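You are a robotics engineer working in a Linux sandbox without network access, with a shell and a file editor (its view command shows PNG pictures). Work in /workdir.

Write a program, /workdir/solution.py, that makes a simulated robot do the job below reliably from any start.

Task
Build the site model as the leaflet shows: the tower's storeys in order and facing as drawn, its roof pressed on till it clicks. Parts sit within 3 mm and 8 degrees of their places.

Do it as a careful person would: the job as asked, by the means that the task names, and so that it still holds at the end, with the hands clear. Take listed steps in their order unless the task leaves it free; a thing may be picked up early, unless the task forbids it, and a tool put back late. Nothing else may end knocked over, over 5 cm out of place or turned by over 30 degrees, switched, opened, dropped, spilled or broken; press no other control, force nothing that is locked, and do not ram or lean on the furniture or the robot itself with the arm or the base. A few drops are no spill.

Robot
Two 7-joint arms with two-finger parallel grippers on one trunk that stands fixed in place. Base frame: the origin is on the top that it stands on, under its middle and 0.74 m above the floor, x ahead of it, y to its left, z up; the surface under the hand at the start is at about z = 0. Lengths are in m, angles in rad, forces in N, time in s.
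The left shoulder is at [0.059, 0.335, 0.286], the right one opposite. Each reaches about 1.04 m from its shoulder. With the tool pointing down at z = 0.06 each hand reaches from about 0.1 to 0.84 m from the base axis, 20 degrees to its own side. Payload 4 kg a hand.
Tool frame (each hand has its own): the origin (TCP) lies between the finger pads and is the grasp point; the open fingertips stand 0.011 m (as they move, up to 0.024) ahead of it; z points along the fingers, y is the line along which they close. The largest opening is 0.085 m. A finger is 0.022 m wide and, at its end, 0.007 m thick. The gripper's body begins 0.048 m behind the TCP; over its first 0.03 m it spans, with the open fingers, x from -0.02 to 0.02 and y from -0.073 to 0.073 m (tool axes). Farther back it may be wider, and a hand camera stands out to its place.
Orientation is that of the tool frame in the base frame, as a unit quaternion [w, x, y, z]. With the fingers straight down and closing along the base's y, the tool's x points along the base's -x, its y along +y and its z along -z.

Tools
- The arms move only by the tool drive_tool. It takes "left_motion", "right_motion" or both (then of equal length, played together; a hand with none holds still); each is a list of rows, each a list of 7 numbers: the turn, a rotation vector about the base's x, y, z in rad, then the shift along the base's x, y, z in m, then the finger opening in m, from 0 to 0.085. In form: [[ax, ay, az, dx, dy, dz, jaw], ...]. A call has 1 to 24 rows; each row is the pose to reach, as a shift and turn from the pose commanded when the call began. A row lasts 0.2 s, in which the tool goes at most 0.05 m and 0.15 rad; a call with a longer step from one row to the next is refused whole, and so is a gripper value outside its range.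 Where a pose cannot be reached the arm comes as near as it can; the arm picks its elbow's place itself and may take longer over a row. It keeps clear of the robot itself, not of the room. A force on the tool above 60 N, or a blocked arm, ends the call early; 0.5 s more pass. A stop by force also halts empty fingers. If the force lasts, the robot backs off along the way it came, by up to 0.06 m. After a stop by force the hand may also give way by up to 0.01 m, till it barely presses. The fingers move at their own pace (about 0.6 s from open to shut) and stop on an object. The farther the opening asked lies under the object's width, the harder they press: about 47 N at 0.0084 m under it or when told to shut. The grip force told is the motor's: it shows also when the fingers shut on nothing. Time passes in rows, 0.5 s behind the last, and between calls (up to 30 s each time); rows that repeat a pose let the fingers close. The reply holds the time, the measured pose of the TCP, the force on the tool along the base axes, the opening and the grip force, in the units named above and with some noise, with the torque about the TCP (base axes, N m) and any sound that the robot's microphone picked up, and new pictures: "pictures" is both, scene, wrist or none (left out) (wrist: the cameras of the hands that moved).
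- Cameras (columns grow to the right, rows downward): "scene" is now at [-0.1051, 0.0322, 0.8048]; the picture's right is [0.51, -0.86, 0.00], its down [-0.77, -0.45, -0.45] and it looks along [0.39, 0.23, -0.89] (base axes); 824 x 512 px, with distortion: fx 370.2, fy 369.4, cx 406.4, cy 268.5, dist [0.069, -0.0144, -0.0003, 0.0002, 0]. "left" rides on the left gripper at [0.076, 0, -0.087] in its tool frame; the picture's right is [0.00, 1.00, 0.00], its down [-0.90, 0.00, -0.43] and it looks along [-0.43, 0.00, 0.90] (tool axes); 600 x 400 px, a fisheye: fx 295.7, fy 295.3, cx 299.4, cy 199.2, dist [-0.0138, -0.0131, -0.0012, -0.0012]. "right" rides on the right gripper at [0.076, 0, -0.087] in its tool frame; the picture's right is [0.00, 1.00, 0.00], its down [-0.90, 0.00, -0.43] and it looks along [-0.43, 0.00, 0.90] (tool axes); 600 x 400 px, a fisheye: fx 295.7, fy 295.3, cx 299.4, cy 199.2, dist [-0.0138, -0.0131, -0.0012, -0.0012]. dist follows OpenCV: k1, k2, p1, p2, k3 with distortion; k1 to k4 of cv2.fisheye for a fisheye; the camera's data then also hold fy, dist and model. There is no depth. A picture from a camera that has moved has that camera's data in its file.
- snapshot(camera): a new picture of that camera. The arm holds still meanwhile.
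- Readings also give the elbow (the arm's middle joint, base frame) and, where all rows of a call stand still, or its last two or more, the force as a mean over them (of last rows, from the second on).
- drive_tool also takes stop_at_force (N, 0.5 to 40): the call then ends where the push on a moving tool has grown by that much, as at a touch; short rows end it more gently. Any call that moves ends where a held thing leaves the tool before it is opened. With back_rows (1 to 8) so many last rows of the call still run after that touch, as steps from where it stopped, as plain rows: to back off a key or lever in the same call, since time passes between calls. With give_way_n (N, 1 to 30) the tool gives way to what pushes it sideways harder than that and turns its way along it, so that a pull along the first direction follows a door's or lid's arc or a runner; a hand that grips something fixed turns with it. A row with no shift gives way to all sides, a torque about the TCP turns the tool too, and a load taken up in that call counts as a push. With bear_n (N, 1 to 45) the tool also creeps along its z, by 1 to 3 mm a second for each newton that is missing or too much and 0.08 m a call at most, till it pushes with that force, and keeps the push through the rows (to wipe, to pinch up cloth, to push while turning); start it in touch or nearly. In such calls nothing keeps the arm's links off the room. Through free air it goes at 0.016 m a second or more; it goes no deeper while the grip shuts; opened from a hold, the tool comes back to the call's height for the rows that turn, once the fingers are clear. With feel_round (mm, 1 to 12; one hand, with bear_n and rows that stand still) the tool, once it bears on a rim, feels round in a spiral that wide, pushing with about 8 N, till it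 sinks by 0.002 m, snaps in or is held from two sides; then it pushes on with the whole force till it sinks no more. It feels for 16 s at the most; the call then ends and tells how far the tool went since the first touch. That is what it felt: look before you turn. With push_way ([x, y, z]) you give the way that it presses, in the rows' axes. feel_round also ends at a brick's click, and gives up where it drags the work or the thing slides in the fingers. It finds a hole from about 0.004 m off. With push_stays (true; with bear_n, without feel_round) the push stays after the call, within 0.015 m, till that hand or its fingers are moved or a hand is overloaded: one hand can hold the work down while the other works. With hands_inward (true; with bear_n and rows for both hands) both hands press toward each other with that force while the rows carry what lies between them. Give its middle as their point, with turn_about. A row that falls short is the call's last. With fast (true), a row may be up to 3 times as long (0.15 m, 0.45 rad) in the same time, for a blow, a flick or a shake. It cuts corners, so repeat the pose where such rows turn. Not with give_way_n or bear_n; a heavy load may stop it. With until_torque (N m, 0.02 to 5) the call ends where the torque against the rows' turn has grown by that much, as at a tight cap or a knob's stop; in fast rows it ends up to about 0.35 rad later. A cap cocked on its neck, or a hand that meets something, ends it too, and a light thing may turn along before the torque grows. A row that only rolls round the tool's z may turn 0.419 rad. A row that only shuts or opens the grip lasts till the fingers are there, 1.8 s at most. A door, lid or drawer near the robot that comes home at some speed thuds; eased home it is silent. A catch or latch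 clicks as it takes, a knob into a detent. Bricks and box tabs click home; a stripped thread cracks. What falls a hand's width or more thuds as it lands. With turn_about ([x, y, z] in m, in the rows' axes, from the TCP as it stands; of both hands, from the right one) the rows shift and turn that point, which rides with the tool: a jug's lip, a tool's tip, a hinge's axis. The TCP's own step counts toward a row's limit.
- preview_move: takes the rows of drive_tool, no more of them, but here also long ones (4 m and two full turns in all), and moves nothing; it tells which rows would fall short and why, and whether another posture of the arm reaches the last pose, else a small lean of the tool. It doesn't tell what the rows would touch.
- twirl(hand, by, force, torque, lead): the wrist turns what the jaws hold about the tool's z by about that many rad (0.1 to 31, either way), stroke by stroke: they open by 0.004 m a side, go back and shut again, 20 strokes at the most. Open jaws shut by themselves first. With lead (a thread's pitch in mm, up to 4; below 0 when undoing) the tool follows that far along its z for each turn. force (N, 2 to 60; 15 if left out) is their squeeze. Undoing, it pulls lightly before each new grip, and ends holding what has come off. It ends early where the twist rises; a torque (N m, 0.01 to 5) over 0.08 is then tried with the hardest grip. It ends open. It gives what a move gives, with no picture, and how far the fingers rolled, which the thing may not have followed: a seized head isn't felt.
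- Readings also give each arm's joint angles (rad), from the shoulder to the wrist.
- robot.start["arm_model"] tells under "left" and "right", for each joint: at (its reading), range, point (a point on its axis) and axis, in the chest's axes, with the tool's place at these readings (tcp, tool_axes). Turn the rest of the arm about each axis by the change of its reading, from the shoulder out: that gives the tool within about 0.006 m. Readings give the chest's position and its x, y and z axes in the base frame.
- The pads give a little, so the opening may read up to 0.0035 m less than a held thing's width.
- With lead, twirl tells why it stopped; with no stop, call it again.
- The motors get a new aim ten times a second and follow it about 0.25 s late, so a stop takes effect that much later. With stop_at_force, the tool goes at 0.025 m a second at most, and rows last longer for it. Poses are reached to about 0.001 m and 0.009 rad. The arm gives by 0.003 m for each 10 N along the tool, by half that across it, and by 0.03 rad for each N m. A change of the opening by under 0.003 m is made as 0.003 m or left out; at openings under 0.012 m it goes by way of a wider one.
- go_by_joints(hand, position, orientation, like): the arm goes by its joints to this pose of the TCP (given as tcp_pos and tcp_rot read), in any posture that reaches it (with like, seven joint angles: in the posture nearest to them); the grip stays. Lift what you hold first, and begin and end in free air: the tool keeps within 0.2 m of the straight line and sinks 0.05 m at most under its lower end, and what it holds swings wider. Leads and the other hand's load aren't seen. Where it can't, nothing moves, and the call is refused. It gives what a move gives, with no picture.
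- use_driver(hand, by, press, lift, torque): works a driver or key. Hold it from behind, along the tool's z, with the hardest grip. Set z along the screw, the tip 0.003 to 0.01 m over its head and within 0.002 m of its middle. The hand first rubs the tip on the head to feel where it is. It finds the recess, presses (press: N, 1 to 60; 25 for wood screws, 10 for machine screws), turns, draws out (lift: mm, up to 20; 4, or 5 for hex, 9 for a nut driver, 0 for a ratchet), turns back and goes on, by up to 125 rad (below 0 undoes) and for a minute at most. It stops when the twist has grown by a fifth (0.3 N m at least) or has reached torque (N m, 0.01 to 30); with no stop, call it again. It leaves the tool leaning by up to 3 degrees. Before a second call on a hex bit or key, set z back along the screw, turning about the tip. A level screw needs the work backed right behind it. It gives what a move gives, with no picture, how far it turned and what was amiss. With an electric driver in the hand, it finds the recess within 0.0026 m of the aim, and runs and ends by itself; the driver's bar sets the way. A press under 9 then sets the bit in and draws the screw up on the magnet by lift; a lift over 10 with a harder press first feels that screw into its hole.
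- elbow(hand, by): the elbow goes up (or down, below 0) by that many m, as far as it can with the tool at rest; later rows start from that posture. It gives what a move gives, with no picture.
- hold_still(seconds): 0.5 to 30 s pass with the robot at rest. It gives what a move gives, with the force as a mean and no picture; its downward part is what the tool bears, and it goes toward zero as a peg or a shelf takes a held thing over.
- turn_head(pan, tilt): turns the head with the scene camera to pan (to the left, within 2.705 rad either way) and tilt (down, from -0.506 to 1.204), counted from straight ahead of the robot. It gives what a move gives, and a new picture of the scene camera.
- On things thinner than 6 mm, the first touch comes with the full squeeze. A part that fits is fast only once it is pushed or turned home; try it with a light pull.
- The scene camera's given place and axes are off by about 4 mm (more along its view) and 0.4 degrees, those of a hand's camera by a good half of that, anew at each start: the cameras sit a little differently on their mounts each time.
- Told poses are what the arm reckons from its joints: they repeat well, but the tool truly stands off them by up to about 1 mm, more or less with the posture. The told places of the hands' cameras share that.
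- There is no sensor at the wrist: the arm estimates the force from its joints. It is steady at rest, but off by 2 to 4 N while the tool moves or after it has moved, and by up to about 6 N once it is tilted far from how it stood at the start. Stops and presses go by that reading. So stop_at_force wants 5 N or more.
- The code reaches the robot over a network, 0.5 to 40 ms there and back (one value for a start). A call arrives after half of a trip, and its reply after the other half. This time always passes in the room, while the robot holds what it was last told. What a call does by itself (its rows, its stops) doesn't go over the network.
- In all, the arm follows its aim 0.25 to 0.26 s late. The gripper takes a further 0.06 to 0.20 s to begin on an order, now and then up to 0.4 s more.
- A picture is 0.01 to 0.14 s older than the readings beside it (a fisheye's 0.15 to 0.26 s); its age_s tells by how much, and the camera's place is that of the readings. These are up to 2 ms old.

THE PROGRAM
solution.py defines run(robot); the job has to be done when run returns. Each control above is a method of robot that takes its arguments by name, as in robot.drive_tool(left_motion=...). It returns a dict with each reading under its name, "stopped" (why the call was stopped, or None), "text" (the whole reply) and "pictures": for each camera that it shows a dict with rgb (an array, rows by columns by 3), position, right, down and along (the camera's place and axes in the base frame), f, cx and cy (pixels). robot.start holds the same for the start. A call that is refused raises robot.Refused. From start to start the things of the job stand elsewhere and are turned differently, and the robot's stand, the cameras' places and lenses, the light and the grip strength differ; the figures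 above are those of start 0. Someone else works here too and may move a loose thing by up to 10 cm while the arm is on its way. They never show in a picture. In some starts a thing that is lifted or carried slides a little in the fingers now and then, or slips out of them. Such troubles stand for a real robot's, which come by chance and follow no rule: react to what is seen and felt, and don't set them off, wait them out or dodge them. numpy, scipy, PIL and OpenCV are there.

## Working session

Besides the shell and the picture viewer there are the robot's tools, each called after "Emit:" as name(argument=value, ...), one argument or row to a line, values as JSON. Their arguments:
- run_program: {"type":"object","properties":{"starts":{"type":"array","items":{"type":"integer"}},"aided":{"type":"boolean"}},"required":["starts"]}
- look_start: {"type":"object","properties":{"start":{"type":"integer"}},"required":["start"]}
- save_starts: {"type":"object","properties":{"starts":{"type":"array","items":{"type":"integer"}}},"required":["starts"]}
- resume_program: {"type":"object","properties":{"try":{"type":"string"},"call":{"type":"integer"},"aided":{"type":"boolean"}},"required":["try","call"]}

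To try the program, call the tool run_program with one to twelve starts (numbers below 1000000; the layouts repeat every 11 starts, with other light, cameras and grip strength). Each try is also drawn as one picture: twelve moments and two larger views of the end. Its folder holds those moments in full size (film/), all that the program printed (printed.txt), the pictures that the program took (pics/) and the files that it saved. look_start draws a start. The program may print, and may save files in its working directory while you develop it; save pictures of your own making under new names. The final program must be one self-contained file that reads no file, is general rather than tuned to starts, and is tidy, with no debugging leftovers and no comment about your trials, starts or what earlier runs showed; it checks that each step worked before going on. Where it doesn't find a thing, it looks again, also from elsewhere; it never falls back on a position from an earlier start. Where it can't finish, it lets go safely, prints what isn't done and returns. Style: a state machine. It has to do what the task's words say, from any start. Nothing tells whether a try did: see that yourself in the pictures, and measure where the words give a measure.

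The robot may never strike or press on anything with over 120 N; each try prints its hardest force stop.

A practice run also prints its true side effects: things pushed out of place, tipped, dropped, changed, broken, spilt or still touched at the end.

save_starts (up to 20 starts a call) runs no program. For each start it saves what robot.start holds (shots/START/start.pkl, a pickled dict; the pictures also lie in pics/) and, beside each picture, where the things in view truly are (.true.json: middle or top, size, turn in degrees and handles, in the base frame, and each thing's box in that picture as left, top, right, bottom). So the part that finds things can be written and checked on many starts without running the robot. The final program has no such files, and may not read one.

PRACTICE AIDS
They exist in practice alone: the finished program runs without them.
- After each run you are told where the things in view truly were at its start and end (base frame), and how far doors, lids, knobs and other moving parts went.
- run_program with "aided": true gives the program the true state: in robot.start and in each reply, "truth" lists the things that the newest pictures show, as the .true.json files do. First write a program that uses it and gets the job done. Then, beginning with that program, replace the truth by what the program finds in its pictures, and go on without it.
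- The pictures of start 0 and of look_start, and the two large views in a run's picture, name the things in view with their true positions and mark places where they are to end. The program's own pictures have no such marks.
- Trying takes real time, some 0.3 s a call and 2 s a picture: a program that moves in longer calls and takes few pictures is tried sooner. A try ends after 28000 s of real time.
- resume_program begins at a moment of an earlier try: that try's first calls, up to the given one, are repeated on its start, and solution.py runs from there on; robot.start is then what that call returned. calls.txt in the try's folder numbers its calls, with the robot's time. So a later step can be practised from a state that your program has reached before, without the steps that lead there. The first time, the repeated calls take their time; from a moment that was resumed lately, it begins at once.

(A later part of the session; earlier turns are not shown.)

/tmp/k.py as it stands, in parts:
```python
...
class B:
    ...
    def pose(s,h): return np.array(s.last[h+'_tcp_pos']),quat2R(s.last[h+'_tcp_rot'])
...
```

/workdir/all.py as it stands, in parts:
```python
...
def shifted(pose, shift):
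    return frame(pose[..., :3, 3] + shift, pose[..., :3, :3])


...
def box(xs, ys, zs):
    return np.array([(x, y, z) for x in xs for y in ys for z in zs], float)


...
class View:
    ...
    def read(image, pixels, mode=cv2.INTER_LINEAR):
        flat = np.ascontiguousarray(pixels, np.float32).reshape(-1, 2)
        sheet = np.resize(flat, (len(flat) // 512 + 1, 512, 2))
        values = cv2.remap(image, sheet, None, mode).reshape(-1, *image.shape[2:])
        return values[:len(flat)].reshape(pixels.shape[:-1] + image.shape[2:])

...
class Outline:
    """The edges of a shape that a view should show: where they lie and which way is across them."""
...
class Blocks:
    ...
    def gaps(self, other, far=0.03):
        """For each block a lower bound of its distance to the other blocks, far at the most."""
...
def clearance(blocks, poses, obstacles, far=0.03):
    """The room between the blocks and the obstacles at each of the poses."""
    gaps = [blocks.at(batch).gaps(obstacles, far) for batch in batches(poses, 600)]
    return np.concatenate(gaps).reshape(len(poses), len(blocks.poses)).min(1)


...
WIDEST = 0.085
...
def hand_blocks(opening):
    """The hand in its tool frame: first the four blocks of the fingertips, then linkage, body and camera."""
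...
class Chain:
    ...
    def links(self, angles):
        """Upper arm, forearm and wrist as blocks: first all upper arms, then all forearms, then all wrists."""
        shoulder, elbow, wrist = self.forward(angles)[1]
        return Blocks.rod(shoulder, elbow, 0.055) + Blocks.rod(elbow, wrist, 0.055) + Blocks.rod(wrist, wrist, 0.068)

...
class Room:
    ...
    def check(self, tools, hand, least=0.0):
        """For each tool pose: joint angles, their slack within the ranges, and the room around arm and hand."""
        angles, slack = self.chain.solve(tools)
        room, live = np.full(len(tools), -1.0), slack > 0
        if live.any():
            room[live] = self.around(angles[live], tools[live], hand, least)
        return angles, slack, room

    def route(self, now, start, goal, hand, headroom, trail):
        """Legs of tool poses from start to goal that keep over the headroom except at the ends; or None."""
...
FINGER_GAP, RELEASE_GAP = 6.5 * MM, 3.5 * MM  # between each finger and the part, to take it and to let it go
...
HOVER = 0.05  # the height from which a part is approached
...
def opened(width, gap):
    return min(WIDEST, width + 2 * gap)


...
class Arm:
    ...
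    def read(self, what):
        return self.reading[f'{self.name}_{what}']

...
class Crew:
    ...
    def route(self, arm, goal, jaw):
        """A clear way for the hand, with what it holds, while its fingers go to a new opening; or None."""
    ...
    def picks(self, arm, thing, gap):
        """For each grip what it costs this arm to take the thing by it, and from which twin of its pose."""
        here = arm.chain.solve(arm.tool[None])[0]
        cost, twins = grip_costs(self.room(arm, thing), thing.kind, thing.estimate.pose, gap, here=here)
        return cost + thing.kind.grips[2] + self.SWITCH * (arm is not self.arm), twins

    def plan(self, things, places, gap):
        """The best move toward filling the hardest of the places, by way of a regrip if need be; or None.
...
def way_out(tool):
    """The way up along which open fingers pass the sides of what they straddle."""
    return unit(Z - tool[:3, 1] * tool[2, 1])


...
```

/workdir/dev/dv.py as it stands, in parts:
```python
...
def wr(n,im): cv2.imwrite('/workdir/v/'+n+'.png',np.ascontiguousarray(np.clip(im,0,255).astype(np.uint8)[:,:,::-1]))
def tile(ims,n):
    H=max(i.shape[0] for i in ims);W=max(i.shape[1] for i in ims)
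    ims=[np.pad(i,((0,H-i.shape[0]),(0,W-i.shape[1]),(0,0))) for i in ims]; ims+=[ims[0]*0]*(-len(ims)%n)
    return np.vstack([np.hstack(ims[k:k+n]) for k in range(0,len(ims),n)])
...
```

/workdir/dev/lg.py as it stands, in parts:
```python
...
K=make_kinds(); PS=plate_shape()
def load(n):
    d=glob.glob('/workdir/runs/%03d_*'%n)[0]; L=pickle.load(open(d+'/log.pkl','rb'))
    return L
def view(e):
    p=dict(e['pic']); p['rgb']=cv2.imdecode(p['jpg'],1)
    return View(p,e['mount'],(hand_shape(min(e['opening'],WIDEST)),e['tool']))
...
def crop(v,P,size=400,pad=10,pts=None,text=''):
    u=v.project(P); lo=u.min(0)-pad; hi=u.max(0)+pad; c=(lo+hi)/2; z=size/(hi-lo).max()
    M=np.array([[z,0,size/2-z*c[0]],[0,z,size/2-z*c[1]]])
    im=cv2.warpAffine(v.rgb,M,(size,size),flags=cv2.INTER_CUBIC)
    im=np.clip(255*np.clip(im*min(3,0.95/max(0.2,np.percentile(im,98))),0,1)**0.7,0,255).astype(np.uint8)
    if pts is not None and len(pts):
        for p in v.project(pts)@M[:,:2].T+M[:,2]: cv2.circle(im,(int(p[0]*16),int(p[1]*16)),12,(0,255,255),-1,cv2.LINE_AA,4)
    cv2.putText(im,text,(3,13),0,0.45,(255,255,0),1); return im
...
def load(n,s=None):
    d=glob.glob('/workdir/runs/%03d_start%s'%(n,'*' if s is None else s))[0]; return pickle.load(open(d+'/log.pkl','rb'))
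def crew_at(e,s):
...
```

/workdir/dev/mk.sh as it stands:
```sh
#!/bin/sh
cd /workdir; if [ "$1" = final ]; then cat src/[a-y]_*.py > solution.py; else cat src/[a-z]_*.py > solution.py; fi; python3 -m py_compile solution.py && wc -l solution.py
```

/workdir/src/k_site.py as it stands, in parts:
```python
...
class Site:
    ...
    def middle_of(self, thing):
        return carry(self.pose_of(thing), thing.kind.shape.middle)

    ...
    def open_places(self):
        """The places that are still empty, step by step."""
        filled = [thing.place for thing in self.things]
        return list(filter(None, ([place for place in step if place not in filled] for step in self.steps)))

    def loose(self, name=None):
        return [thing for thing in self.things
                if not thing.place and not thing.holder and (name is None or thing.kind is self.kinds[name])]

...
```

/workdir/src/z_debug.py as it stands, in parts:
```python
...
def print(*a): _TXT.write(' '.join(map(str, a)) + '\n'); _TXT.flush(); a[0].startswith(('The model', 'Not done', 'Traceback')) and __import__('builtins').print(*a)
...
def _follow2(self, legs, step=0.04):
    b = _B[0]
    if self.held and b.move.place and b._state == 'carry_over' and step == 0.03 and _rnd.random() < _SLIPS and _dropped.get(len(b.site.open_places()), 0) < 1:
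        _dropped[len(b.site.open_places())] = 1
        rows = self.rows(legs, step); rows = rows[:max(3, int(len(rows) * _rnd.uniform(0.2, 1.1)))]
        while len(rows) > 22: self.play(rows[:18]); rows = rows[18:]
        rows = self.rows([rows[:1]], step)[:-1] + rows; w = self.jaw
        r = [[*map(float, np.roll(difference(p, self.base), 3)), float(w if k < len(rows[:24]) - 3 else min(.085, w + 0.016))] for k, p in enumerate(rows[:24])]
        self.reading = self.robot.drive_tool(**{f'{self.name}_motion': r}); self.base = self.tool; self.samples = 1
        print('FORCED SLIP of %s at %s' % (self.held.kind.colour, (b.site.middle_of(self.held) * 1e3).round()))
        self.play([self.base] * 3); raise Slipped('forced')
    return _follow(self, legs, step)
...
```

Emit:
resume_program(
  try="054_start427",
  call=138,
)

```text
start 427: the program ran to its end; ended at 900 s after 397 calls; force stops 0; side effects: none; picture: runs/056_start427/film.png
truly, at the start (base frame, m): orange storey block middle [0.388, -0.082, 0.019], turned -73.0 degrees; white storey block middle [0.118, -0.213, 0.011], turned -83.0 degrees; teal storey block middle [0.227, -0.119, 0.019], turned -90.0 degrees; white storey block middle [0.466, -0.207, 0.016], turned -69.0 degrees; blue storey block middle [0.302, -0.039, 0.019], turned 173.0 degrees; market hall middle [0.359, -0.512, 0.027], turned 155.0 degrees; planetarium dome middle [0.285, -0.601, 0.029], turned -47.0 degrees; foot bridge middle [0.447, -0.405, 0.017], turned 98.0 degrees; model tree middle [0.117, -0.394, 0.024], turned -21.0 degrees; model tree middle [0.15, -0.323, 0.024], turned 111.0 degrees; model tree middle [0.269, -0.52, 0.032], turned 107.0 degrees; tower roof middle [0.401,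 0.006, 0.025], turned 100.0 degrees; control board leaflet middle [0.622, -0.075, 0.133], turned -90.0 degrees; site model leaflet middle [0.615, -0.547, 0.133], turned -89.0 degrees; model kit board middle [0.323, -0.3, 0.009], turned -90.0 degrees; collect tray middle [0.508, -0.92, 0.03], turned -90.0 degrees
truly, at the end (base frame, m): orange storey block middle [0.308, -0.243, 0.04], turned -90.0 degrees; white storey block middle [0.308, -0.254, 0.106], turned -90.0 degrees; teal storey block middle [0.308, -0.232, 0.084], turned 90.0 degrees; white storey block middle [0.308, -0.254, 0.062], turned -90.0 degrees; blue storey block middle [0.308, -0.232, 0.128], turned 90.0 degrees; market hall middle [0.332, -0.366, 0.048], turned 90.0 degrees; planetarium dome middle [0.242, -0.385, 0.05], turned -122.0 degrees; foot bridge middle [0.241, -0.304, 0.048], turned 90.0 degrees; model tree middle [0.23, -0.241, 0.053], turned 128.0 degrees; model tree middle [0.281, -0.339, 0.053], turned -115.0 degrees; model tree middle [0.229, -0.2, 0.053], turned -15.0 degrees; tower roof middle [0.308, -0.243, 0.157], turned 90.0 degrees
The model is built.
```

```bash
cd /workdir; for d in 055_start429 056_start427; do echo == $d; grep -E ">>>|examine|False|^[a-z_]+:|not at|recover|search|nudge|Traceback" runs/$d/debug.txt | grep -v "^resumed" | cut -c1-150 | head -24; done; mkdir -p backup/src_v2 && cp src/* backup/src_v2/
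```

```text
== 055_start429
[258.4] choose (cpu 2.5) >>> green left cost 1.8 w24 tilt 45 direct at [230. 400.  53.] up 1.00
[299.4] examine (cpu 1.9) green [239. 252.  48.] up 0.58 m0.75
[314.9] make_room (cpu 1.2) >>> purple right cost 34.5 w50 tilt -7 STAGE [0.33 0.08 0.01] at [246. 214.  50.] up 1.00
[369.1] examine (cpu 10.6) green [235. 251.  44.] up 0.26 m0.72
[375.6] make_room (cpu 0.4) >>> pink right cost 34.6 w18 tilt 7 STAGE [ 0.23 -0.07  0.  ] at [240. 296.  47.] up 1.00
[406.0] examine (cpu 3.1) green [239. 254.  42.] up 0.03 m0.86
    nudge right to [282. 263.  66.]: False F [0.6, 0.7, 0.1]
    nudge right to [223. 247.  66.]: True F [-0.9, 2.1, 1.2]
    nudge right to [223. 247.  66.]: False F [1.9, -0.3, 1.6]
[415.1] nudge (cpu 5.2) 
[431.7] recover (cpu 0.8) lacking []
[435.5] choose (cpu 0.8) >>> purple right cost 1.8 w50 tilt -7 direct at [328.  80.  28.] up 1.00
[459.5] choose (cpu 0.2) >>> pink right cost 3.1 w18 tilt 7 direct at [228. -71.   9.] up 1.00
    #41 confirm False [-0.03  0.    0.    0.06 -0.03  0.04] m0.00 c-0.99
grip: the part is not between the fingers
[466.6] recover (cpu 0.6) lacking []
[470.1] choose (cpu 0.3) >>> pink right cost 3.8 w18 tilt 7 direct at [ 168. -102.    9.] up 1.00
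[492.9] choose (cpu 4.5) >>> green right cost 1.3 w24 tilt 22 direct at [158.  87.  25.] up 1.00
[523.5] examine (cpu 0.9) green [ 95. 146.  12.] up 0.01 m0.92
[538.6] choose (cpu 3.3) >>> green right cost 4.3 w24 tilt 45 direct at [ 95. 146.  12.] up 0.01
    feel 6: False [ 0.52 -0.38 -2.56 -0.21  0.05 -0.09] F [-0.4, -1.1, 1.0]
[572.2] choose (cpu 0.6) >>> orange left cost 5.2 w58 tilt 29 direct at [456. 495.  18.] up 0.98
    feel 6: False [ -0.02   0.5  105.1    0.2   -0.02  -0.05] F [-1.0, -2.1, -0.8]
[613.8] choose (cpu 0.5) >>> white left cost 3.9 w58 tilt 29 direct at [293. 483.  20.] up 1.00
== 056_start427
    #10 in place green: False off [ 0.06  0.11 -0.08 -6.33 -7.07  0.48] m0.97 s14
    #11 in place green: False off [ 0.06  0.11 -0.24 -6.76 -8.16  0.5 ] m0.93 s19
    #12 in place green: False off [-0.09 -0.02  0.08 -7.   -7.81 -0.61] m0.91 s20
the green part is not at its place
[304.6] choose (cpu 3.0) >>> green right cost 1.5 w24 tilt 29 direct at [ 278. -337.   52.] up 0.98
[337.6] choose (cpu 1.5) >>> green right cost 1.7 w24 tilt 45 direct at [ 117. -393.   23.] up 1.00
[367.0] search (cpu 2.5) lacking []
[373.6] choose (cpu 2.7) >>> green right cost 5.4 w24 tilt 22 direct at [ 300. -346.   55.] up 1.00
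[383.4] search (cpu 3.3) lacking []
[420.3] examine (cpu 3.4) green [ 298. -360.   40.] up -0.02 m0.75
[436.6] make_room (cpu 2.1) >>> green right cost 32.7 w24 tilt 29 STAGE [ 0.22  0.06 -0.  ] at [ 281. -340.   53.] up 1.00
[470.1] examine (cpu 8.5) green [ 298. -360.   40.] up -0.02 m0.72
[486.3] make_room (cpu 0.9) >>> yellow right cost 33.4 w58 tilt 7 STAGE [ 0.31  0.07 -0.  ] at [ 332. -366.   47.] up 1.00
[528.4] examine (cpu 5.1) green [ 298. -360.   40.] up -0.02 m0.89
[539.3] choose (cpu 0.7) >>> green right cost 53.1 w6 tilt 105 STAGE [ 0.3  -0.1   0.02] at [ 298. -360.   40.] up -0.02
[578.2] choose (cpu 0.3) >>> yellow right cost 1.9 w58 tilt 7 direct at [309.  70.  19.] up 1.00
[601.1] choose (cpu 3.5) >>> green right cost 1.0 w24 tilt 22 direct at [219.  60.  24.] up 1.00
[629.7] choose (cpu 2.4) >>> green right cost 4.3 w24 tilt 60 direct at [ 305. -122.   20.] up 0.01
[684.6] choose (cpu 0.8) >>> orange right cost 3.7 w58 tilt 22 direct at [389. -82.  19.] up 1.00
    feel 6: False [  0.42   0.31 105.51  -0.01   0.24  -0.18] F [0.3, 0.6, -1.1]
[716.4] choose (cpu 0.6) >>> white right cost 4.3 w42 tilt 22 direct at [ 466. -207.   17.] up 0.98
    feel 6: False [ 0.1   0.53 83.03 -0.02 -0.3  -0.09] F [1.6, 1.6, 1.0]
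[746.5] choose (cpu 0.6) >>> teal left cost 3.7 w42 tilt 7 direct at [ 227. -118.   19.] up 1.00
    feel 6: False [-0.08 -0.18 61.14 -0.05 -0.15  0.27] F [-0.4, 0.0, 0.2]
```

```bash
cd /workdir && sed -i 's/_rnd.uniform(0.2, 1.1)/_rnd.uniform(0.75, 1.1)/; s/^_SLIPS = .*/_SLIPS = 0.2/' src/z_debug.py && sh dev/mk.sh && grep -n "^_SLIPS\|^_SKIP" src/z_debug.py
```

```text
2496 solution.py
92:_SLIPS = 0.2
138:_SKIP = 0
```

Emit:
run_program(
  starts=[433,434,435,436,437,438,439,440],
  aided=true,
)

```text
start 433: the program ran to its end; ended at 918 s after 410 calls; force stops 0; side effects: none; picture: runs/057_start433/film.png
truly, at the start (base frame, m): orange storey block middle [0.422, -0.05, 0.019], turned -33.0 degrees; white storey block middle [0.04, -0.117, 0.011], turned -36.0 degrees; teal storey block middle [0.251, -0.006, 0.019], turned 107.0 degrees; white storey block middle [0.44, -0.128, 0.019], turned 2.0 degrees; blue storey block middle [0.463, 0.041, 0.017], turned 126.0 degrees; market hall middle [0.46, -0.269, 0.025], turned 139.0 degrees; planetarium dome middle [0.369, -0.495, 0.029], turned -19.0 degrees; foot bridge middle [0.452, -0.406, 0.016], turned 1.0 degrees; model tree middle [0.118, -0.444, 0.024], turned -146.0 degrees; model tree middle [0.153, -0.24, 0.024], turned -130.0 degrees; model tree middle [0.251, -0.471, 0.032], turned 13.0 degrees; tower roof middle [0.412, 0.14, 0.022], turned 178.0 degrees; control board leaflet middle [0.622, 0.025, 0.133], turned -90.0 degrees; site model leaflet middle [0.622, -0.425, 0.133], turned -90.0 degrees; model kit board middle [0.323, -0.2, 0.009], turned -90.0 degrees; site plate middle [0.286, -0.2, 0.077], turned -90.0 degrees
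truly, at the end (base frame, m): orange storey block middle [0.422, -0.05, 0.019], turned -33.0 degrees; white storey block middle [0.04, -0.117, 0.011], turned -36.0 degrees; teal storey block middle [0.258, 0.029, 0.019], turned 30.0 degrees; white storey block middle [0.44, -0.128, 0.019], turned 2.0 degrees; blue storey block middle [0.463, 0.041, 0.017], turned 125.0 degrees; market hall middle [0.332, -0.266, 0.048], turned -90.0 degrees; planetarium dome middle [0.243, -0.285, 0.05], turned -180.0 degrees; foot bridge middle [0.241, -0.204, 0.048], turned -90.0 degrees; model tree middle [0.011, 0.266, 0.012], turned -95.0 degrees; model tree middle [0.282, -0.24, 0.053], turned -100.0 degrees; model tree middle [0.23, -0.143, 0.053], turned -146.0 degrees; tower roof middle [0.412, 0.14, 0.022], turned 178.0 degrees
Not done: tree, orange storey, white storey, teal storey, white storey, blue storey, roof

start 434: the program ran to its end; ended at 522 s after 242 calls; force stops 0; side effects: none; picture: runs/057_start434/film.png
truly, at the start (base frame, m): orange storey block middle [0.457, 0.38, 0.018], turned 124.0 degrees; white storey block middle [0.125, 0.468, 0.011], turned -71.0 degrees; teal storey block middle [0.264, 0.583, 0.019], turned -154.0 degrees; white storey block middle [0.342, 0.473, 0.019], turned -136.0 degrees; blue storey block middle [0.434, 0.538, 0.019], turned 44.0 degrees; market hall middle [0.417, 0.181, 0.027], turned -100.0 degrees; planetarium dome middle [0.254, -0.046, 0.026], turned -96.0 degrees; foot bridge middle [0.431, 0.085, 0.017], turned 126.0 degrees; model tree middle [0.233, 0.035, 0.032], turned 153.0 degrees; model tree middle [0.125, 0.259, 0.024], turned 124.0 degrees; model tree middle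 [0.166, 0.201, 0.024], turned -96.0 degrees; tower roof middle [0.38, 0.637, 0.024], turned 115.0 degrees; control board leaflet middle [0.622, 0.525, 0.133], turned -90.0 degrees; site model leaflet middle [0.585, 0.081, 0.133], turned -90.0 degrees; site plate middle [0.286, 0.3, 0.077], turned -90.0 degrees; model kit board middle [0.323, 0.3, 0.009], turned -90.0 degrees
truly, at the end (base frame, m): orange storey block middle [0.457, 0.38, 0.018], turned 124.0 degrees; white storey block middle [0.125, 0.468, 0.011], turned -71.0 degrees; teal storey block middle [0.264, 0.583, 0.019], turned -154.0 degrees; white storey block middle [0.342, 0.473, 0.019], turned -136.0 degrees; blue storey block middle [0.434, 0.538, 0.019], turned 44.0 degrees; market hall middle [0.332, 0.234, 0.048], turned -90.0 degrees; planetarium dome middle [0.243, 0.216, 0.05], turned -150.0 degrees; foot bridge middle [0.241, 0.296, 0.048], turned -90.0 degrees; model tree middle [0.229, 0.4, 0.053], turned 21.0 degrees; model tree middle [0.043, 0.262, 0.012], turned 157.0 degrees; model tree middle [0.23, 0.359, 0.053], turned 151.0 degrees; tower roof middle [0.38, 0.637, 0.024], turned 115.0 degrees
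Not done: tree, orange storey, white storey, teal storey, white storey, blue storey, roof

start 435: the program ran to its end; ended at 754 s after 433 calls; force stops 0; side effects: none; picture: runs/057_start435/film.png
truly, at the start (base frame, m): orange storey block middle [0.411, 0.321, 0.019], turned 178.0 degrees; white storey block middle [0.095, 0.485, 0.011], turned 22.0 degrees; teal storey block middle [0.11, 0.414, 0.011], turned 4.0 degrees; white storey block middle [0.41, 0.469, 0.019], turned -163.0 degrees; blue storey block middle [0.317, 0.642, 0.017], turned 68.0 degrees; market hall middle [0.434, 0.25, 0.027], turned 172.0 degrees; planetarium dome middle [0.457, -0.009, 0.027], turned -17.0 degrees; foot bridge middle [0.43, 0.153, 0.017], turned 56.0 degrees; model tree middle [0.163, 0.359, 0.024], turned 122.0 degrees; model tree middle [0.142, 0.254, 0.024], turned -74.0 degrees; model tree middle [0.188, 0.065, 0.024], turned 13.0 degrees; tower roof middle [0.42, 0.562, 0.025], turned -152.0 degrees; site model leaflet middle [0.622, 0.075, 0.133], turned -90.0 degrees; control board leaflet middle [0.622, 0.525, 0.133], turned -90.0 degrees; model kit board middle [0.323, 0.3, 0.009], turned -90.0 degrees; site plate middle [0.286, 0.3, 0.077], turned -90.0 degrees
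truly, at the end (base frame, m): orange storey block middle [0.308, 0.357, 0.04], turned -90.0 degrees; white storey block middle [0.308, 0.346, 0.062], turned -90.0 degrees; teal storey block middle [0.308, 0.368, 0.084], turned 90.0 degrees; white storey block middle [0.308, 0.346, 0.106], turned -90.0 degrees; blue storey block middle [0.308, 0.368, 0.128], turned 90.0 degrees; market hall middle [0.332, 0.234, 0.048], turned 90.0 degrees; planetarium dome middle [0.243, 0.215, 0.05], turned -61.0 degrees; foot bridge middle [0.241, 0.296, 0.048], turned 90.0 degrees; model tree middle [0.23, 0.358, 0.053], turned 77.0 degrees; model tree middle [0.231, 0.399, 0.053], turned -94.0 degrees; model tree middle [0.282, 0.26, 0.053], turned -45.0 degrees; tower roof middle [0.308, 0.357, 0.157], turned 90.0 degrees
The model is built.

start 436: the program ran to its end; ended at 498 s after 302 calls; force stops 0; side effects: none; picture: runs/057_start436/film.png
truly, at the start (base frame, m): orange storey block middle [0.441, 0.32, 0.019], turned 178.0 degrees; white storey block middle [0.19, 0.561, 0.018], turned -122.0 degrees; teal storey block middle [0.216, 0.454, 0.019], turned 2.0 degrees; white storey block middle [0.299, 0.481, 0.019], turned -90.0 degrees; blue storey block middle [0.436, 0.569, 0.019], turned 111.0 degrees; market hall middle [0.455, 0.15, 0.025], turned -116.0 degrees; planetarium dome middle [0.426, 0.054, 0.029], turned -146.0 degrees; foot bridge middle [0.423, 0.239, 0.017], turned -111.0 degrees; model tree middle [0.124, 0.269, 0.024], turned -84.0 degrees; model tree middle [0.122, 0.155, 0.024], turned -6.0 degrees; model tree middle [0.038, 0.204, 0.024], turned -57.0 degrees; tower roof middle [0.363, 0.625, 0.025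], turned 25.0 degrees; control board leaflet middle [0.622, 0.525, 0.133], turned -90.0 degrees; site model leaflet middle [0.617, 0.083, 0.133], turned -89.0 degrees; site plate middle [0.286, 0.3, 0.077], turned -90.0 degrees; model kit board middle [0.323, 0.3, 0.009], turned -90.0 degrees
truly, at the end (base frame, m): orange storey block middle [0.308, 0.357, 0.04], turned -90.0 degrees; white storey block middle [0.308, 0.346, 0.106], turned -90.0 degrees; teal storey block middle [0.308, 0.368, 0.084], turned 90.0 degrees; white storey block middle [0.308, 0.346, 0.062], turned -90.0 degrees; blue storey block middle [0.308, 0.368, 0.128], turned 91.0 degrees; market hall middle [0.332, 0.234, 0.048], turned 90.0 degrees; planetarium dome middle [0.243, 0.215, 0.05], turned -150.0 degrees; foot bridge middle [0.241, 0.296, 0.048], turned -90.0 degrees; model tree middle [0.23, 0.358, 0.053], turned -127.0 degrees; model tree middle [0.229, 0.4, 0.053], turned 113.0 degrees; model tree middle [0.282, 0.26, 0.053], turned -27.0 degrees; tower roof middle [0.308, 0.357, 0.157], turned -90.0 degrees
The model is built.

start 437: the program ran to its end; ended at 656 s after 393 calls; force stops 0; side effects: none; picture: runs/057_start437/film.png
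truly, at the start (base frame, m): orange storey block middle [0.43, -0.103, 0.019], turned -92.0 degrees; white storey block middle [0.044, -0.187, 0.011], turned 14.0 degrees; teal storey block middle [0.238, -0.057, 0.019], turned -88.0 degrees; white storey block middle [0.466, -0.175, 0.016], turned -13.0 degrees; blue storey block middle [0.323, -0.049, 0.019], turned 71.0 degrees; market hall middle [0.478, -0.372, 0.019], turned 88.0 degrees; planetarium dome middle [0.354, -0.622, 0.029], turned -109.0 degrees; foot bridge middle [0.414, -0.46, 0.017], turned -156.0 degrees; model tree middle [0.14, -0.312, 0.024], turned -12.0 degrees; model tree middle [0.201, -0.493, 0.032], turned 177.0 degrees; model tree middle [0.277, -0.575, 0.032], turned 73.0 degrees; tower roof middle [0.406, 0.01, 0.025], turned 107.0 degrees; control board leaflet middle [0.622, -0.075, 0.133], turned -90.0 degrees; site model leaflet middle [0.618, -0.557, 0.133], turned -89.0 degrees; site plate middle [0.286, -0.3, 0.077], turned -90.0 degrees; model kit board middle [0.323, -0.3, 0.009], turned -90.0 degrees
truly, at the end (base frame, m): orange storey block middle [0.308, -0.244, 0.04], turned -90.0 degrees; white storey block middle [0.309, -0.255, 0.106], turned -90.0 degrees; teal storey block middle [0.308, -0.233, 0.084], turned 90.0 degrees; white storey block middle [0.308, -0.255, 0.062], turned -90.0 degrees; blue storey block middle [0.308, -0.232, 0.128], turned 90.0 degrees; market hall middle [0.332, -0.366, 0.048], turned 90.0 degrees; planetarium dome middle [0.243, -0.385, 0.05], turned -90.0 degrees; foot bridge middle [0.241, -0.305, 0.048], turned 90.0 degrees; model tree middle [0.281, -0.34, 0.053], turned 113.0 degrees; model tree middle [0.23, -0.242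, 0.053], turned -119.0 degrees; model tree middle [0.23, -0.2, 0.053], turned 59.0 degrees; tower roof middle [0.308, -0.243, 0.157], turned 90.0 degrees
The model is built.

start 438: the program ran to its end; ended at 1231 s after 631 calls; force stops 0; side effects: none; picture: runs/057_start438/film.png
truly, at the start (base frame, m): orange storey block middle [0.388, -0.082, 0.019], turned -73.0 degrees; white storey block middle [0.118, -0.213, 0.011], turned -83.0 degrees; teal storey block middle [0.227, -0.119, 0.019], turned -90.0 degrees; white storey block middle [0.466, -0.207, 0.016], turned -69.0 degrees; blue storey block middle [0.302, -0.039, 0.019], turned 173.0 degrees; market hall middle [0.359, -0.512, 0.027], turned 155.0 degrees; planetarium dome middle [0.285, -0.601, 0.029], turned -47.0 degrees; foot bridge middle [0.447, -0.405, 0.017], turned 98.0 degrees; model tree middle [0.117, -0.394, 0.024], turned -21.0 degrees; model tree middle [0.15, -0.323, 0.024], turned 111.0 degrees; model tree middle [0.269, -0.52, 0.032], turned 107.0 degrees; tower roof middle [0.401, 0.006, 0.025], turned 100.0 degrees; site model leaflet middle [0.615, -0.547, 0.133], turned -89.0 degrees; control board leaflet middle [0.622, -0.075, 0.133], turned -90.0 degrees; site plate middle [0.286, -0.3, 0.077], turned -90.0 degrees; model kit board middle [0.323, -0.3, 0.009], turned -90.0 degrees
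truly, at the end (base frame, m): orange storey block middle [0.309, -0.244, 0.04], turned -90.0 degrees; white storey block middle [0.308, -0.255, 0.106], turned -90.0 degrees; teal storey block middle [0.308, -0.233, 0.084], turned 90.0 degrees; white storey block middle [0.309, -0.255, 0.062], turned -90.0 degrees; blue storey block middle [0.308, -0.233, 0.128], turned 90.0 degrees; market hall middle [0.332, -0.366, 0.048], turned -90.0 degrees; planetarium dome middle [0.242, -0.385, 0.05], turned -90.0 degrees; foot bridge middle [0.241, -0.304, 0.048], turned 90.0 degrees; model tree middle [0.231, -0.2, 0.053], turned -79.0 degrees; model tree middle [0.28, -0.341, 0.053], turned -152.0 degrees; model tree middle [0.23, -0.243, 0.053], turned 157.0 degrees; tower roof middle [0.308, -0.244, 0.157], turned -90.0 degrees
The model is built.

start 439: the program ran to its end; ended at 591 s after 229 calls; force stops 0; side effects: none; picture: runs/057_start439/film.png
truly, at the start (base frame, m): orange storey block middle [0.371, -0.177, 0.019], turned -149.0 degrees; white storey block middle [0.089, -0.189, 0.011], turned 123.0 degrees; teal storey block middle [0.036, -0.115, 0.011], turned -179.0 degrees; white storey block middle [0.384, -0.28, 0.019], turned -65.0 degrees; blue storey block middle [0.222, -0.036, 0.019], turned 27.0 degrees; market hall middle [0.262, -0.548, 0.027], turned 124.0 degrees; planetarium dome middle [0.235, -0.693, 0.026], turned 17.0 degrees; foot bridge middle [0.406, -0.544, 0.015], turned -9.0 degrees; model tree middle [0.107, -0.262, 0.024], turned 100.0 degrees; model tree middle [0.196, -0.552, 0.032], turned -135.0 degrees; model tree middle [0.212, -0.624, 0.032], turned 170.0 degrees; tower roof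 middle [0.317, -0.028, 0.025], turned -123.0 degrees; control board leaflet middle [0.572, -0.125, 0.133], turned -90.0 degrees; site plate middle [0.236, -0.35, 0.077], turned -90.0 degrees
truly, at the end (base frame, m): orange storey block middle [0.371, -0.177, 0.019], turned -149.0 degrees; white storey block middle [0.089, -0.189, 0.011], turned 123.0 degrees; teal storey block middle [0.036, -0.115, 0.011], turned -179.0 degrees; white storey block middle [0.384, -0.28, 0.019], turned -65.0 degrees; blue storey block middle [0.222, -0.036, 0.019], turned 28.0 degrees; market hall middle [0.282, -0.415, 0.048], turned 90.0 degrees; planetarium dome middle [0.193, -0.434, 0.05], turned -60.0 degrees; foot bridge middle [0.191, -0.353, 0.048], turned 91.0 degrees; model tree middle [0.222, -0.345, 0.041], turned 18.0 degrees; model tree middle [0.196, -0.552, 0.032], turned -135.0 degrees; model tree middle [0.212, -0.624, 0.032], turned 170.0 degrees; tower roof middle [0.317, -0.028, 0.025], turned -123.0 degrees; drop off tray middle [0.458, 0.27, 0.03], turned -90.0 degrees
Not done: tree, tree, tree, orange storey, white storey, teal storey, white storey, blue storey, roof

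start 440: the program ran to its end; ended at 737 s after 417 calls; force stops 0; side effects: none; picture: runs/057_start440/film.png
truly, at the start (base frame, m): orange storey block middle [0.454, 0.495, 0.018], turned -25.0 degrees; white storey block middle [0.038, 0.484, 0.011], turned 36.0 degrees; teal storey block middle [0.14, 0.466, 0.011], turned -33.0 degrees; white storey block middle [0.292, 0.484, 0.019], turned 8.0 degrees; blue storey block middle [0.358, 0.645, 0.017], turned -61.0 degrees; market hall middle [0.419, 0.177, 0.027], turned 14.0 degrees; planetarium dome middle [0.181, -0.014, 0.026], turned -174.0 degrees; foot bridge middle [0.414, 0.329, 0.017], turned -85.0 degrees; model tree middle [0.218, 0.095, 0.032], turned -82.0 degrees; model tree middle [0.111, 0.169, 0.024], turned 159.0 degrees; model tree middle [0.158, 0.088, 0.024], turned 121.0 degrees; tower roof middle [0.229, 0.621, 0.025], turned 172.0 degrees; control board leaflet middle [0.622, 0.525, 0.133], turned -90.0 degrees; site plate middle [0.286, 0.3, 0.077], turned -90.0 degrees; model kit board middle [0.323, 0.3, 0.009], turned -90.0 degrees; site model leaflet middle [0.602, 0.044, 0.133], turned -88.0 degrees
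truly, at the end (base frame, m): orange storey block middle [0.308, 0.357, 0.04], turned 90.0 degrees; white storey block middle [0.308, 0.346, 0.106], turned -90.0 degrees; teal storey block middle [0.308, 0.368, 0.084], turned 90.0 degrees; white storey block middle [0.308, 0.346, 0.062], turned -90.0 degrees; blue storey block middle [0.308, 0.368, 0.128], turned 90.0 degrees; market hall middle [0.332, 0.234, 0.048], turned -90.0 degrees; planetarium dome middle [0.242, 0.216, 0.05], turned 150.0 degrees; foot bridge middle [0.241, 0.296, 0.048], turned -90.0 degrees; model tree middle [0.23, 0.358, 0.053], turned 75.0 degrees; model tree middle [0.282, 0.261, 0.053], turned -164.0 degrees; model tree middle [0.23, 0.401, 0.053], turned -14.0 degrees; tower roof middle [0.308, 0.357, 0.157], turned -90.0 degrees
The model is built.
```

```bash
cd /workdir; for s in 433 434 435 436 437 438 439 440; do d=runs/057_start$s; echo "$s forced $(grep FORCED $d/debug.txt | awk '{print $4}' | tr '\n' ' ') natural $(grep -c 'slipped out\|no longer between' $d/debug.txt) tb $(grep -c Traceback $d/debug.txt)"; done; for s in 433 434 439; do echo == $s; awk '/FORCED SLIP of green/{f=1} f' runs/057_start$s/debug.txt | grep -E ">>>|examine|False off|^[a-z_]+:|not at|not where|FORCED|search|nudge|heard" | cut -c1-130 | awk '!s[substr($0,9)]++' | head -14; done
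```

```text
433 forced purple pink green  natural 1 tb 0
434 forced purple pink  natural 0 tb 0
435 forced purple green  natural 1 tb 0
436 forced pink  natural 0 tb 0
437 forced red  natural 1 tb 0
438 forced orange white red  natural 1 tb 0
439 forced green  natural 0 tb 0
440 forced green orange blue  natural 0 tb 0
== 433
FORCED SLIP of green at [ 231. -102.  124.]
carry_over: forced
[405.6] search (cpu 1.0) lacking []
[413.8] examine (cpu 0.3) green [ 50. 271.  12.] up -0.02 m0.87
[425.9] make_room (cpu 1.6) >>> teal left cost 33.4 w42 tilt 0 STAGE [0.26 0.03 0.01] at [251.  -7.  20.] up 1.00
    nudge right to [101. 261.  32.]: False F [-0.4, -0.1, -2.0]
    nudge right to [ 43. 246.  32.]: True F [0.1, 0.2, -2.9]
    nudge right to [ 43. 246.  32.]: True F [0.4, -0.3, -2.9]
nudge: the green part cannot be pushed that way
    nudge right to [107. 263.  30.]: False F [1.0, -0.3, -2.7]
    nudge right to [ 48. 247.  30.]: False F [3.0, 0.3, -3.5]
[518.3] nudge (cpu 1.9) 
    nudge right to [107. 263.  30.]: False F [0.2, -0.1, -1.6]
    nudge right to [ 48. 247.  30.]: False F [2.2, -0.1, -2.6]
== 434
== 439
FORCED SLIP of green at [ 213. -330.  159.]
carry_over: forced
[239.1] examine (cpu 1.7) green [ 221. -345.   39.] up 0.07 m0.75
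nudge: there is no way to take the green part
[274.2] examine (cpu 2.1) green [ 221. -345.   38.] up 0.05 m0.73
[308.0] examine (cpu 2.2) green [ 221. -345.   38.] up 0.03 m0.74
[344.1] examine (cpu 2.6) green [ 221. -345.   39.] up 0.01 m0.80
[381.3] examine (cpu 2.2) green [ 221. -345.   39.] up -0.00 m0.76
[417.1] examine (cpu 2.2) green [ 221. -345.   38.] up -0.01 m0.74
[451.4] examine (cpu 2.0) green [ 221. -345.   38.] up -0.01 m0.71
[484.7] examine (cpu 1.9) green [ 221. -345.   38.] up -0.02 m0.70
[517.2] examine (cpu 2.0) green [ 221. -345.   39.] up -0.01 m0.77
[549.3] examine (cpu 2.0) green [ 222. -345.   40.] up -0.02 m0.78
```

```bash
cd /workdir && grep -vE "elbow|^outlook|confirm True" runs/057_start434/debug.txt | sed -n '14,75p' | cut -c1-150 | awk '!s[substr($0,9)]++'
```

```text
    white [342. 472.  20.] yaw -136 tilt 0 m0.82 c0.88
[ 43.5] choose (cpu 0.5) >>> yellow left cost 2.7 w58 tilt 0 direct at [417. 180.  27.] up 1.00
[ 43.5] reach (cpu 0.6) m0.83 c0.76 q [-0.1  0.6 -0.6  2.   0.5  0.7 -0.7]
[ 65.8] grip (cpu 0.2) opening 58.0 force 39
[ 73.0] carry_over (cpu 0.1)  q [ 0.2  0.4 -0.2  2.3  0.1  0.4 -0.5]
    feel 6: True [ 0.65 -0.01  0.43 -0.04  0.18 -0.01] F [1.1, -1.5, 0.7]
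    #12 in place yellow: True off [ 0.65 -0.04 -0.11  0.12 -0.37  0.05] m0.74 s90
[ 86.0] choose (cpu 0.8) >>> purple left cost 2.5 w50 tilt 15 direct at [254. -47.  26.] up 0.97
[ 86.0] reach (cpu 0.6) m0.88 c0.91 q [ 1.1  0.9 -0.3  1.4  0.4  1.4  0.2]
[ 94.1] grip (cpu 0.2) opening 49.6 force 31
FORCED SLIP of purple at [241. 216.  74.]
carry_over: forced
[107.5] recover (cpu 3.6) lacking []
    #16 in place yellow: True off [ 0.49  0.06 -0.18  0.34 -0.97  0.04] m0.98 s40
[115.4] inspect (cpu 0.4) 
[120.7] choose (cpu 0.8) >>> purple right cost 3.4 w50 tilt 15 direct at [132. 244.  20.] up 1.00
[120.7] reach (cpu 2.7) m0.86 c0.90 q [ 1.4  0.8  0.2  1.4 -0.5  1.  -1.3]
[157.3] carry_over (cpu 0.9)  q [ 1.4  0.8  0.4  1.5 -0.7  0.8 -1.7]
    feel 6: True [ 0.26 -0.24  0.96 -0.05  0.11 -0.07] F [0.2, 0.9, -0.4]
    #24 in place purple: True off [ 0.2   0.37  0.44 -0.02  0.46 -0.1 ] m0.77 s72
[169.0] choose (cpu 0.4) >>> pink right cost 2.8 w18 tilt 0 direct at [431.  84.  17.] up 1.00
[169.0] reach (cpu 0.4) m0.96 c0.95 q [ 1.   0.8  0.3  1.4 -0.3  1.  -1.5]
[173.3] grip (cpu 0.2) opening 18.0 force 39
FORCED SLIP of pink at [248. 292.  93.]
[186.5] recover (cpu 0.3) lacking []
    #28 in place yellow: True off [ 0.44 -0.15 -0.26  0.07 -0.82  0.02] m0.97 s40
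    #28 in place purple: True off [ 0.03  0.24 -0.3  -1.02  0.55  0.12] m0.67 s32
[191.1] inspect (cpu 0.7) 
[194.1] choose (cpu 0.4) >>> pink right cost 4.2 w18 tilt -22 direct at [270. 282.  39.] up 1.00
[194.1] reach (cpu 0.5) m0.98 c0.89 q [ 1.4  0.8  0.1  1.5  0.1  0.5 -0.2]
[197.2] grip (cpu 0.1) opening 18.0 force 40
[204.3] carry_over (cpu 0.1)  q [ 1.1  0.8 -0.2  1.4  0.1  0.5  0.3]
    feel 6: True [0.71 0.07 1.32 0.19 0.15 0.09] F [-1.1, 0.1, 0.7]
    #33 in place pink: True off [ 0.33  0.07  1.05  0.02 -0.18  0.13] m0.97 s65
[214.1] choose (cpu 5.8) >>> green right cost 1.2 w24 tilt 15 direct at [233.  34.  33.] up 1.00
[214.1] reach (cpu 0.3) m0.88 c0.82 q [ 1.1  0.7 -0.1  1.7  0.1  1.1  0. ]
[222.8] grip (cpu 0.1) opening 24.0 force 31
[229.0] carry_over (cpu 0.1)  q [ 1.3  1.2  0.3  0.6 -0.5  1.3 -2.1]
    feel 6: True [-0.06  0.89 10.12  0.04 -0.14  0.23] F [-0.6, 0.9, 0.5]
    feel 8: True [-0.06 -1.41  1.12  0.1  -0.14 -0.29] F [-1.0, 0.9, 0.2]
    #39 in place green: True off [-0.02  0.03 -0.34  1.3  -0.57  0.  ] m0.87 s26
[246.7] choose (cpu 7.8) 
[246.7] examine (cpu 2.2) green [ 43. 262.  12.] up -0.04 m0.71 green [139. 170.  11.] up -0.00 m0.79
[274.8] choose (cpu 7.2) >>> green right cost 10.6 w24 tilt 89 STAGE [0.35 0.08 0.02] at [139. 170.  11.] up -0.00
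[274.8] reach (cpu 2.0) m0.80 c0.55 q [ 1.5  0.7  0.1  1.6 -0.1  0.8 -0.5]
[288.0] grip (cpu 0.2) opening 23.6 force 34
[296.1] carry_over (cpu 0.2)  q [ 1.2  0.7  0.4  1.7 -0.3  0.8 -1. ]
    feel 6: True [ 0.07 -0.55  0.2   0.21  0.1   0.07] F [-0.7, 0.7, 1.0]
[300.9] set_down (cpu 0.5) 
[307.2] choose (cpu 5.1) >>> green right cost 3.8 w24 tilt 37 direct at [329.  90.  20.] up 0.00
[307.2] reach (cpu 0.6) m0.89 c0.84 q [ 1.6  0.9  0.2  1.7  0.9  1.  -2.5]
[319.9] grip (cpu 0.1) opening 23.2 force 30
[326.4] carry_over (cpu 0.4)  q [ 1.2  0.9  0.   1.5 -1.   0.5 -1.6]
    feel 6: True [ 0.52  0.17 -0.01  0.17  0.1   0.04] F [-0.1, 0.9, -1.1]
    #52 in place green: True off [ 0.1   0.03 -0.1  -0.18  0.2   0.01] m0.79 s29
[347.6] choose (cpu 4.1) >>> green right cost 16.0 w6 tilt 105 STAGE [0.35 0.08 0.02] at [ 43. 262.  12.] up -0.04
reach: the right arm has no clear way
[362.1] choose (cpu 3.9) >>> green right cost 19.7 w6 tilt 105 STAGE [0.35 0.08 0.02] at [ 43. 262.  12.] up -0.04
```

```bash
cd /workdir && awk '/^\[347.6\] choose/{f=1} f' runs/057_start434/debug.txt | grep -E ">>>|^[a-z_]+:|nudge|examine" | cut -c9-120 | sort | uniq -c | sort -rn | head -12; grep -n "class Room" -A150 src/g_arm.py | cut -d- -f2-
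```

```text
     16 he right arm has no clear way
      1 choose (cpu 4.2) >>> green right cost 23.7 w6 tilt 105 STAGE [0.35 0.08 0.02] at [ 43. 262.  12.] up -0.04
      1 choose (cpu 4.1) >>> green right cost 31.5 w6 tilt 105 STAGE [0.35 0.08 0.02] at [ 43. 262.  12.] up -0.04
      1 choose (cpu 4.1) >>> green right cost 16.0 w6 tilt 105 STAGE [0.35 0.08 0.02] at [ 43. 262.  12.] up -0.04
      1 choose (cpu 4.0) >>> green right cost 27.7 w6 tilt 105 STAGE [0.35 0.08 0.02] at [ 43. 262.  12.] up -0.04
      1 choose (cpu 3.9) >>> green right cost 19.7 w6 tilt 105 STAGE [0.35 0.08 0.02] at [ 43. 262.  12.] up -0.04
      1 choose (cpu 3.8) >>> green right cost 35.5 w6 tilt 105 STAGE [0.35 0.08 0.02] at [ 43. 262.  12.] up -0.04
      1 choose (cpu 3.6) >>> green right cost 39.5 w6 tilt 105 STAGE [0.35 0.08 0.02] at [ 43. 262.  12.] up -0.04
      1 choose (cpu 3.3) >>> green right cost 75.6 w6 tilt 105 STAGE [0.35 0.08 0.02] at [ 43. 262.  12.] up -0.04
      1 choose (cpu 3.3) >>> green right cost 51.5 w6 tilt 105 STAGE [0.35 0.08 0.02] at [ 43. 262.  12.] up -0.04
      1 choose (cpu 3.3) >>> green right cost 43.5 w6 tilt 105 STAGE [0.35 0.08 0.02] at [ 43. 262.  12.] up -0.04
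      1 choose (cpu 3.2) >>> green right cost 71.6 w6 tilt 105 STAGE [0.35 0.08 0.02] at [ 43. 262.  12.] up -0.04
66:class Room:
    """What one arm has to keep clear of: small things that it works among, and large ones that it only passes.

    The large ones are known less well, so the gaps to them count half. Shunned are tool poses that gave trouble.
    """

    def __init__(self, chain, small, large, shunned):
        self.chain, self.small, self.large, self.shunned = chain, small + chain.pedestal(), large, shunned

    def around(self, angles, tools, hand, least):
        """The room around arm and hand in each posture; it is not worked out in full where it is under least."""
        room = self.chain.links(angles).gaps(self.large, 0.04).reshape(3, -1).min(0) / 2
        for blocks, obstacles, share in ((hand[:2], self.small, 1), (hand, self.large, 0.5), (hand[2:], self.small, 1)):
            live = room > least
            room[live] = np.minimum(room[live], share * clearance(blocks, tools[live], obstacles, 0.02 / share))
        return room

    def wariness(self, tools):
        """What the tool poses cost for being like ones that gave trouble."""
        return sum(4 * ((np.linalg.norm((tools - pose)[:, :3, :3], axis=(1, 2)) < 0.5)
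                        & (np.linalg.norm((tools - pose)[:, :3, 3], axis=1) < 0.03)) for pose in self.shunned)

    def check(self, tools, hand, least=0.0):
        """For each tool pose: joint angles, their slack within the ranges, and the room around arm and hand."""
        angles, slack = self.chain.solve(tools)
        room, live = np.full(len(tools), -1.0), slack > 0
        if live.any():
            room[live] = self.around(angles[live], tools[live], hand, least)
        return angles, slack, room

    def route(self, now, start, goal, hand, headroom, trail):
        """Legs of tool poses from start to goal that keep over the headroom except at the ends; or None."""
        ends = np.array([start, goal])
        angles = self.chain.solve(ends)[0]
        angles[0, 6] += 2 * np.pi * np.round((now[6] - angles[0, 6]) / (2 * np.pi))
        end_room, end_low = self.around(angles, ends, hand, -1), lowest(hand, ends)

        def passable(postures):
            tools = self.chain.forward(postures)[0]
            away = tools[:, None, :3, 3] - ends[:, :3, 3]
            level = np.minimum(headroom, (end_low + 2 * np.linalg.norm(away[..., :2], axis=2)).min(1) - 3 * MM)
            needed = np.minimum(margin, (end_room + 0.15 * np.linalg.norm(away, axis=2)).min(1) - 1.5 * MM)
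            return (lowest(hand, tools) > level).all() and (self.around(postures, tools, hand, needed) > needed).all()

        def joined(a, b):
            return passable(sweep(a, b, 0.12)) and passable(sweep(a, b, 0.02))

        waypoints = self.waypoints(angles, ends, trail)
        room = self.around(waypoints, self.chain.forward(waypoints)[0], hand, 0.005)
        for margin in (0.018, 0.012, 0.005):
            way = connect(*angles, waypoints[room > np.minimum(margin, end_room.min())], joined)
            if way:
                legs = [self.chain.forward(sweep(a, b, 0.03)[1:])[0] for a, b in zip(way, way[1:])]
                legs[-1][-1] = goal
                return legs
        return None

    def waypoints(self, angles, ends, trail):
        """Postures to try between two ends: straight above them, scattered more and more, and along the trail."""
        random, count = np.random.default_rng(0), 300
        levels = ends[:, 2, 3].min() + np.arange(0.02, 0.2, 0.02)
        above = [shifted(end, Z * (level - end[2, 3])) for level in levels for end in ends if level > end[2, 3]]
        share = np.clip(random.uniform(-0.6, 1.6, (count, 1)), 0, 1)
        between = self.chain.forward(angles[0] + share * (angles[1] - angles[0]))[0]
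        scatter = random.normal((0.3, 0, 0.8, 0, 0, 0), 1, (count, 6)) * np.linspace(0.02, 0.12, count)[:, None]
        scatter[::2, 3:] = 0
        scattered = frame(between[:, :3, 3] + scatter[:, :3], turn(3 * scatter[:, 3:]) @ between[:, :3, :3])
        postures, slack = self.chain.solve(np.concatenate([above, scattered, trail]))
        return postures[slack > 0]


def connect(start, goal, waypoints, joined):
    """Grow a tree from each end until a waypoint joins both; give the way with its needless corners left out."""
    if joined(start, goal):
        return [start, goal]
    trees = [[start]], [[goal]]
    for point in waypoints:
        branches = [min(tree, key=lambda branch: np.linalg.norm(branch[-1] - point)) for tree in trees]
        reached = [joined(branch[-1], point) for branch in branches]
        if all(reached):
            corners, way = branches[0][1:] + [point] + branches[1][::-1], [start]
            while corners:
                k = next(k for k in reversed(range(len(corners))) if k == 0 or joined(way[-1], corners[k]))
                way, corners = way + [corners[k]], corners[k + 1:]
            return way
        if any(reached):
            k = reached.index(True)
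            trees[k].append(branches[k] + [point])
    return None


def sweep(start, goal, step):
    """Postures on the straight way between two, both included."""
    return np.linspace(start, goal, int(np.linalg.norm(goal - start) / step) + 2)


def line(start, goal, step=0.015):
    """Poses on the straight way from start to goal, both included."""
    change = difference(goal, start)
    count = int(max(np.linalg.norm(change[:3]) / step, np.linalg.norm(change[3:]) / 0.06)) + 2
    share = np.linspace(0, 1, count)[:, None]
    return frame(start[:3, 3] + share * change[:3], turn(share * change[3:]) @ start[:3, :3])
```

```bash
cd /workdir && cat > /tmp/a.py <<'E'
exec(open('/workdir/dev/lg.py').read())
L=load(57,434); i=[i for i,e in enumerate(L) if e['time']>355][0]; e=L[i]
C=crew_at(e,434); S=C.site; t=S.loose('tree')[0]; print(S.middle_of(t), t.estimate.pose[:3,2], C.arm.name)
arm=C.arms[1]
for gap in (FINGER_GAP,RELEASE_GAP):
    cost,tw=C.picks(arm,t,gap); print('finite',np.isfinite(cost).sum(),np.sort(cost)[:5])
m=C.plan([t],S.open_places()[0],FINGER_GAP); print(m.pick, m.width)
room=C.room(arm); hand=hand_blocks(opened(m.width,m.gap))
hov=shifted(m.pick,way_out(m.pick)*HOVER)
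for name,T in [('pick',m.pick),('hover',hov)]+[('up%.2f'%h,shifted(hov,Z*h)) for h in (.02,.05,.1,.15)]+[('fw%.2f'%h,shifted(hov,X*h+Z*h/2)) for h in (.02,.05,.1,.15)]:
    q,sl,r=room.check(T[None],hand); q0=q
    print(name,q[0],sl,r,'links',room.chain.links(q).gaps(room.large,.04).round(3),'hand-large',clearance(hand,T[None],room.large,.04))
print('opening',arm.opening, 'route',C.route(arm,hov,opened(m.width,m.gap)) is not None)
h2=hand_blocks(min(arm.opening,WIDEST))+hand[:12]; print(room.check(hov[None],h2,-1)[2])
ims=[]
for s,t0 in ((434,246),(433,413),(439,239)):
    L=load(57,s); i=[i for i,e in enumerate(L) if e['time']>t0 and e['state']=='examine'][0]; e=L[i]; v=view(e)
    t=[t for t in e['things'] if t[0]=='tree' and not t[2] and t[1][2,2]<.8][0]
    ims.append(crop(v,t[1][:3,3]+box((-.08,.08),(-.08,.08),(0,)),400,pts=Outline(v,K['tree'].shape,t[1]).points,text=str(s)))
wr('a',tile(ims,3))
E
python3 /tmp/a.py
```

```text
[0.04 0.26 0.01] [ 0.35  0.94 -0.04] right
finite 16 [3.76 3.76 4.19 4.19 4.6 ]
finite 26 [3.76 3.76 4.19 4.19 4.6 ]
[[-0.34 -0.94  0.09  0.03]
 [-0.91  0.35  0.21  0.24]
 [-0.22 -0.01 -0.97  0.03]
 [ 0.    0.    0.    1.  ]] 0.006
pick [ 1.68  0.81 -0.    1.64  0.23  0.5   2.49] [0.35] [0.] links [0.03 0.01 0.02] hand-large [0.01]
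hover [ 1.68  0.72 -0.    1.62  0.19  0.61  2.54] [0.31] [0.] links [0.04 0.01 0.03] hand-large [0.01]
up0.02 [ 1.68  0.69 -0.    1.6   0.18  0.66  2.55] [0.3] [0.] links [0.04 0.01 0.03] hand-large [0.]
up0.05 [ 1.68  0.65 -0.    1.57  0.16  0.73  2.57] [0.28] [-0.01] links [0.04 0.02 0.03] hand-large [-0.01]
up0.10 [ 1.68  0.58 -0.    1.51  0.14  0.86  2.6 ] [0.25] [-0.01] links [0.04 0.02 0.03] hand-large [-0.02]
up0.15 [ 1.68  0.53 -0.    1.42  0.13  0.99  2.62] [0.23] [-0.01] links [0.04 0.02 0.03] hand-large [-0.01]
fw0.02 [ 1.64  0.71 -0.    1.62  0.17  0.62  2.59] [0.26] [0.] links [0.04 0.03 0.02] hand-large [0.]
fw0.05 [ 1.58  0.68 -0.    1.61  0.14  0.65  2.68] [0.17] [-0.] links [0.04 0.04 0.02] hand-large [-0.]
fw0.10 [ 1.48  0.65 -0.    1.57  0.1   0.71  2.81] [0.04] [0.] links [0.04 0.04 0.03] hand-large [0.01]
fw0.15 [ 1.38  0.63 -0.    1.52  0.06  0.78  2.94] [-0.09] [-1.] links [0.04 0.04 0.04] hand-large [0.03]
opening 0.0852 route False
[0.]
```

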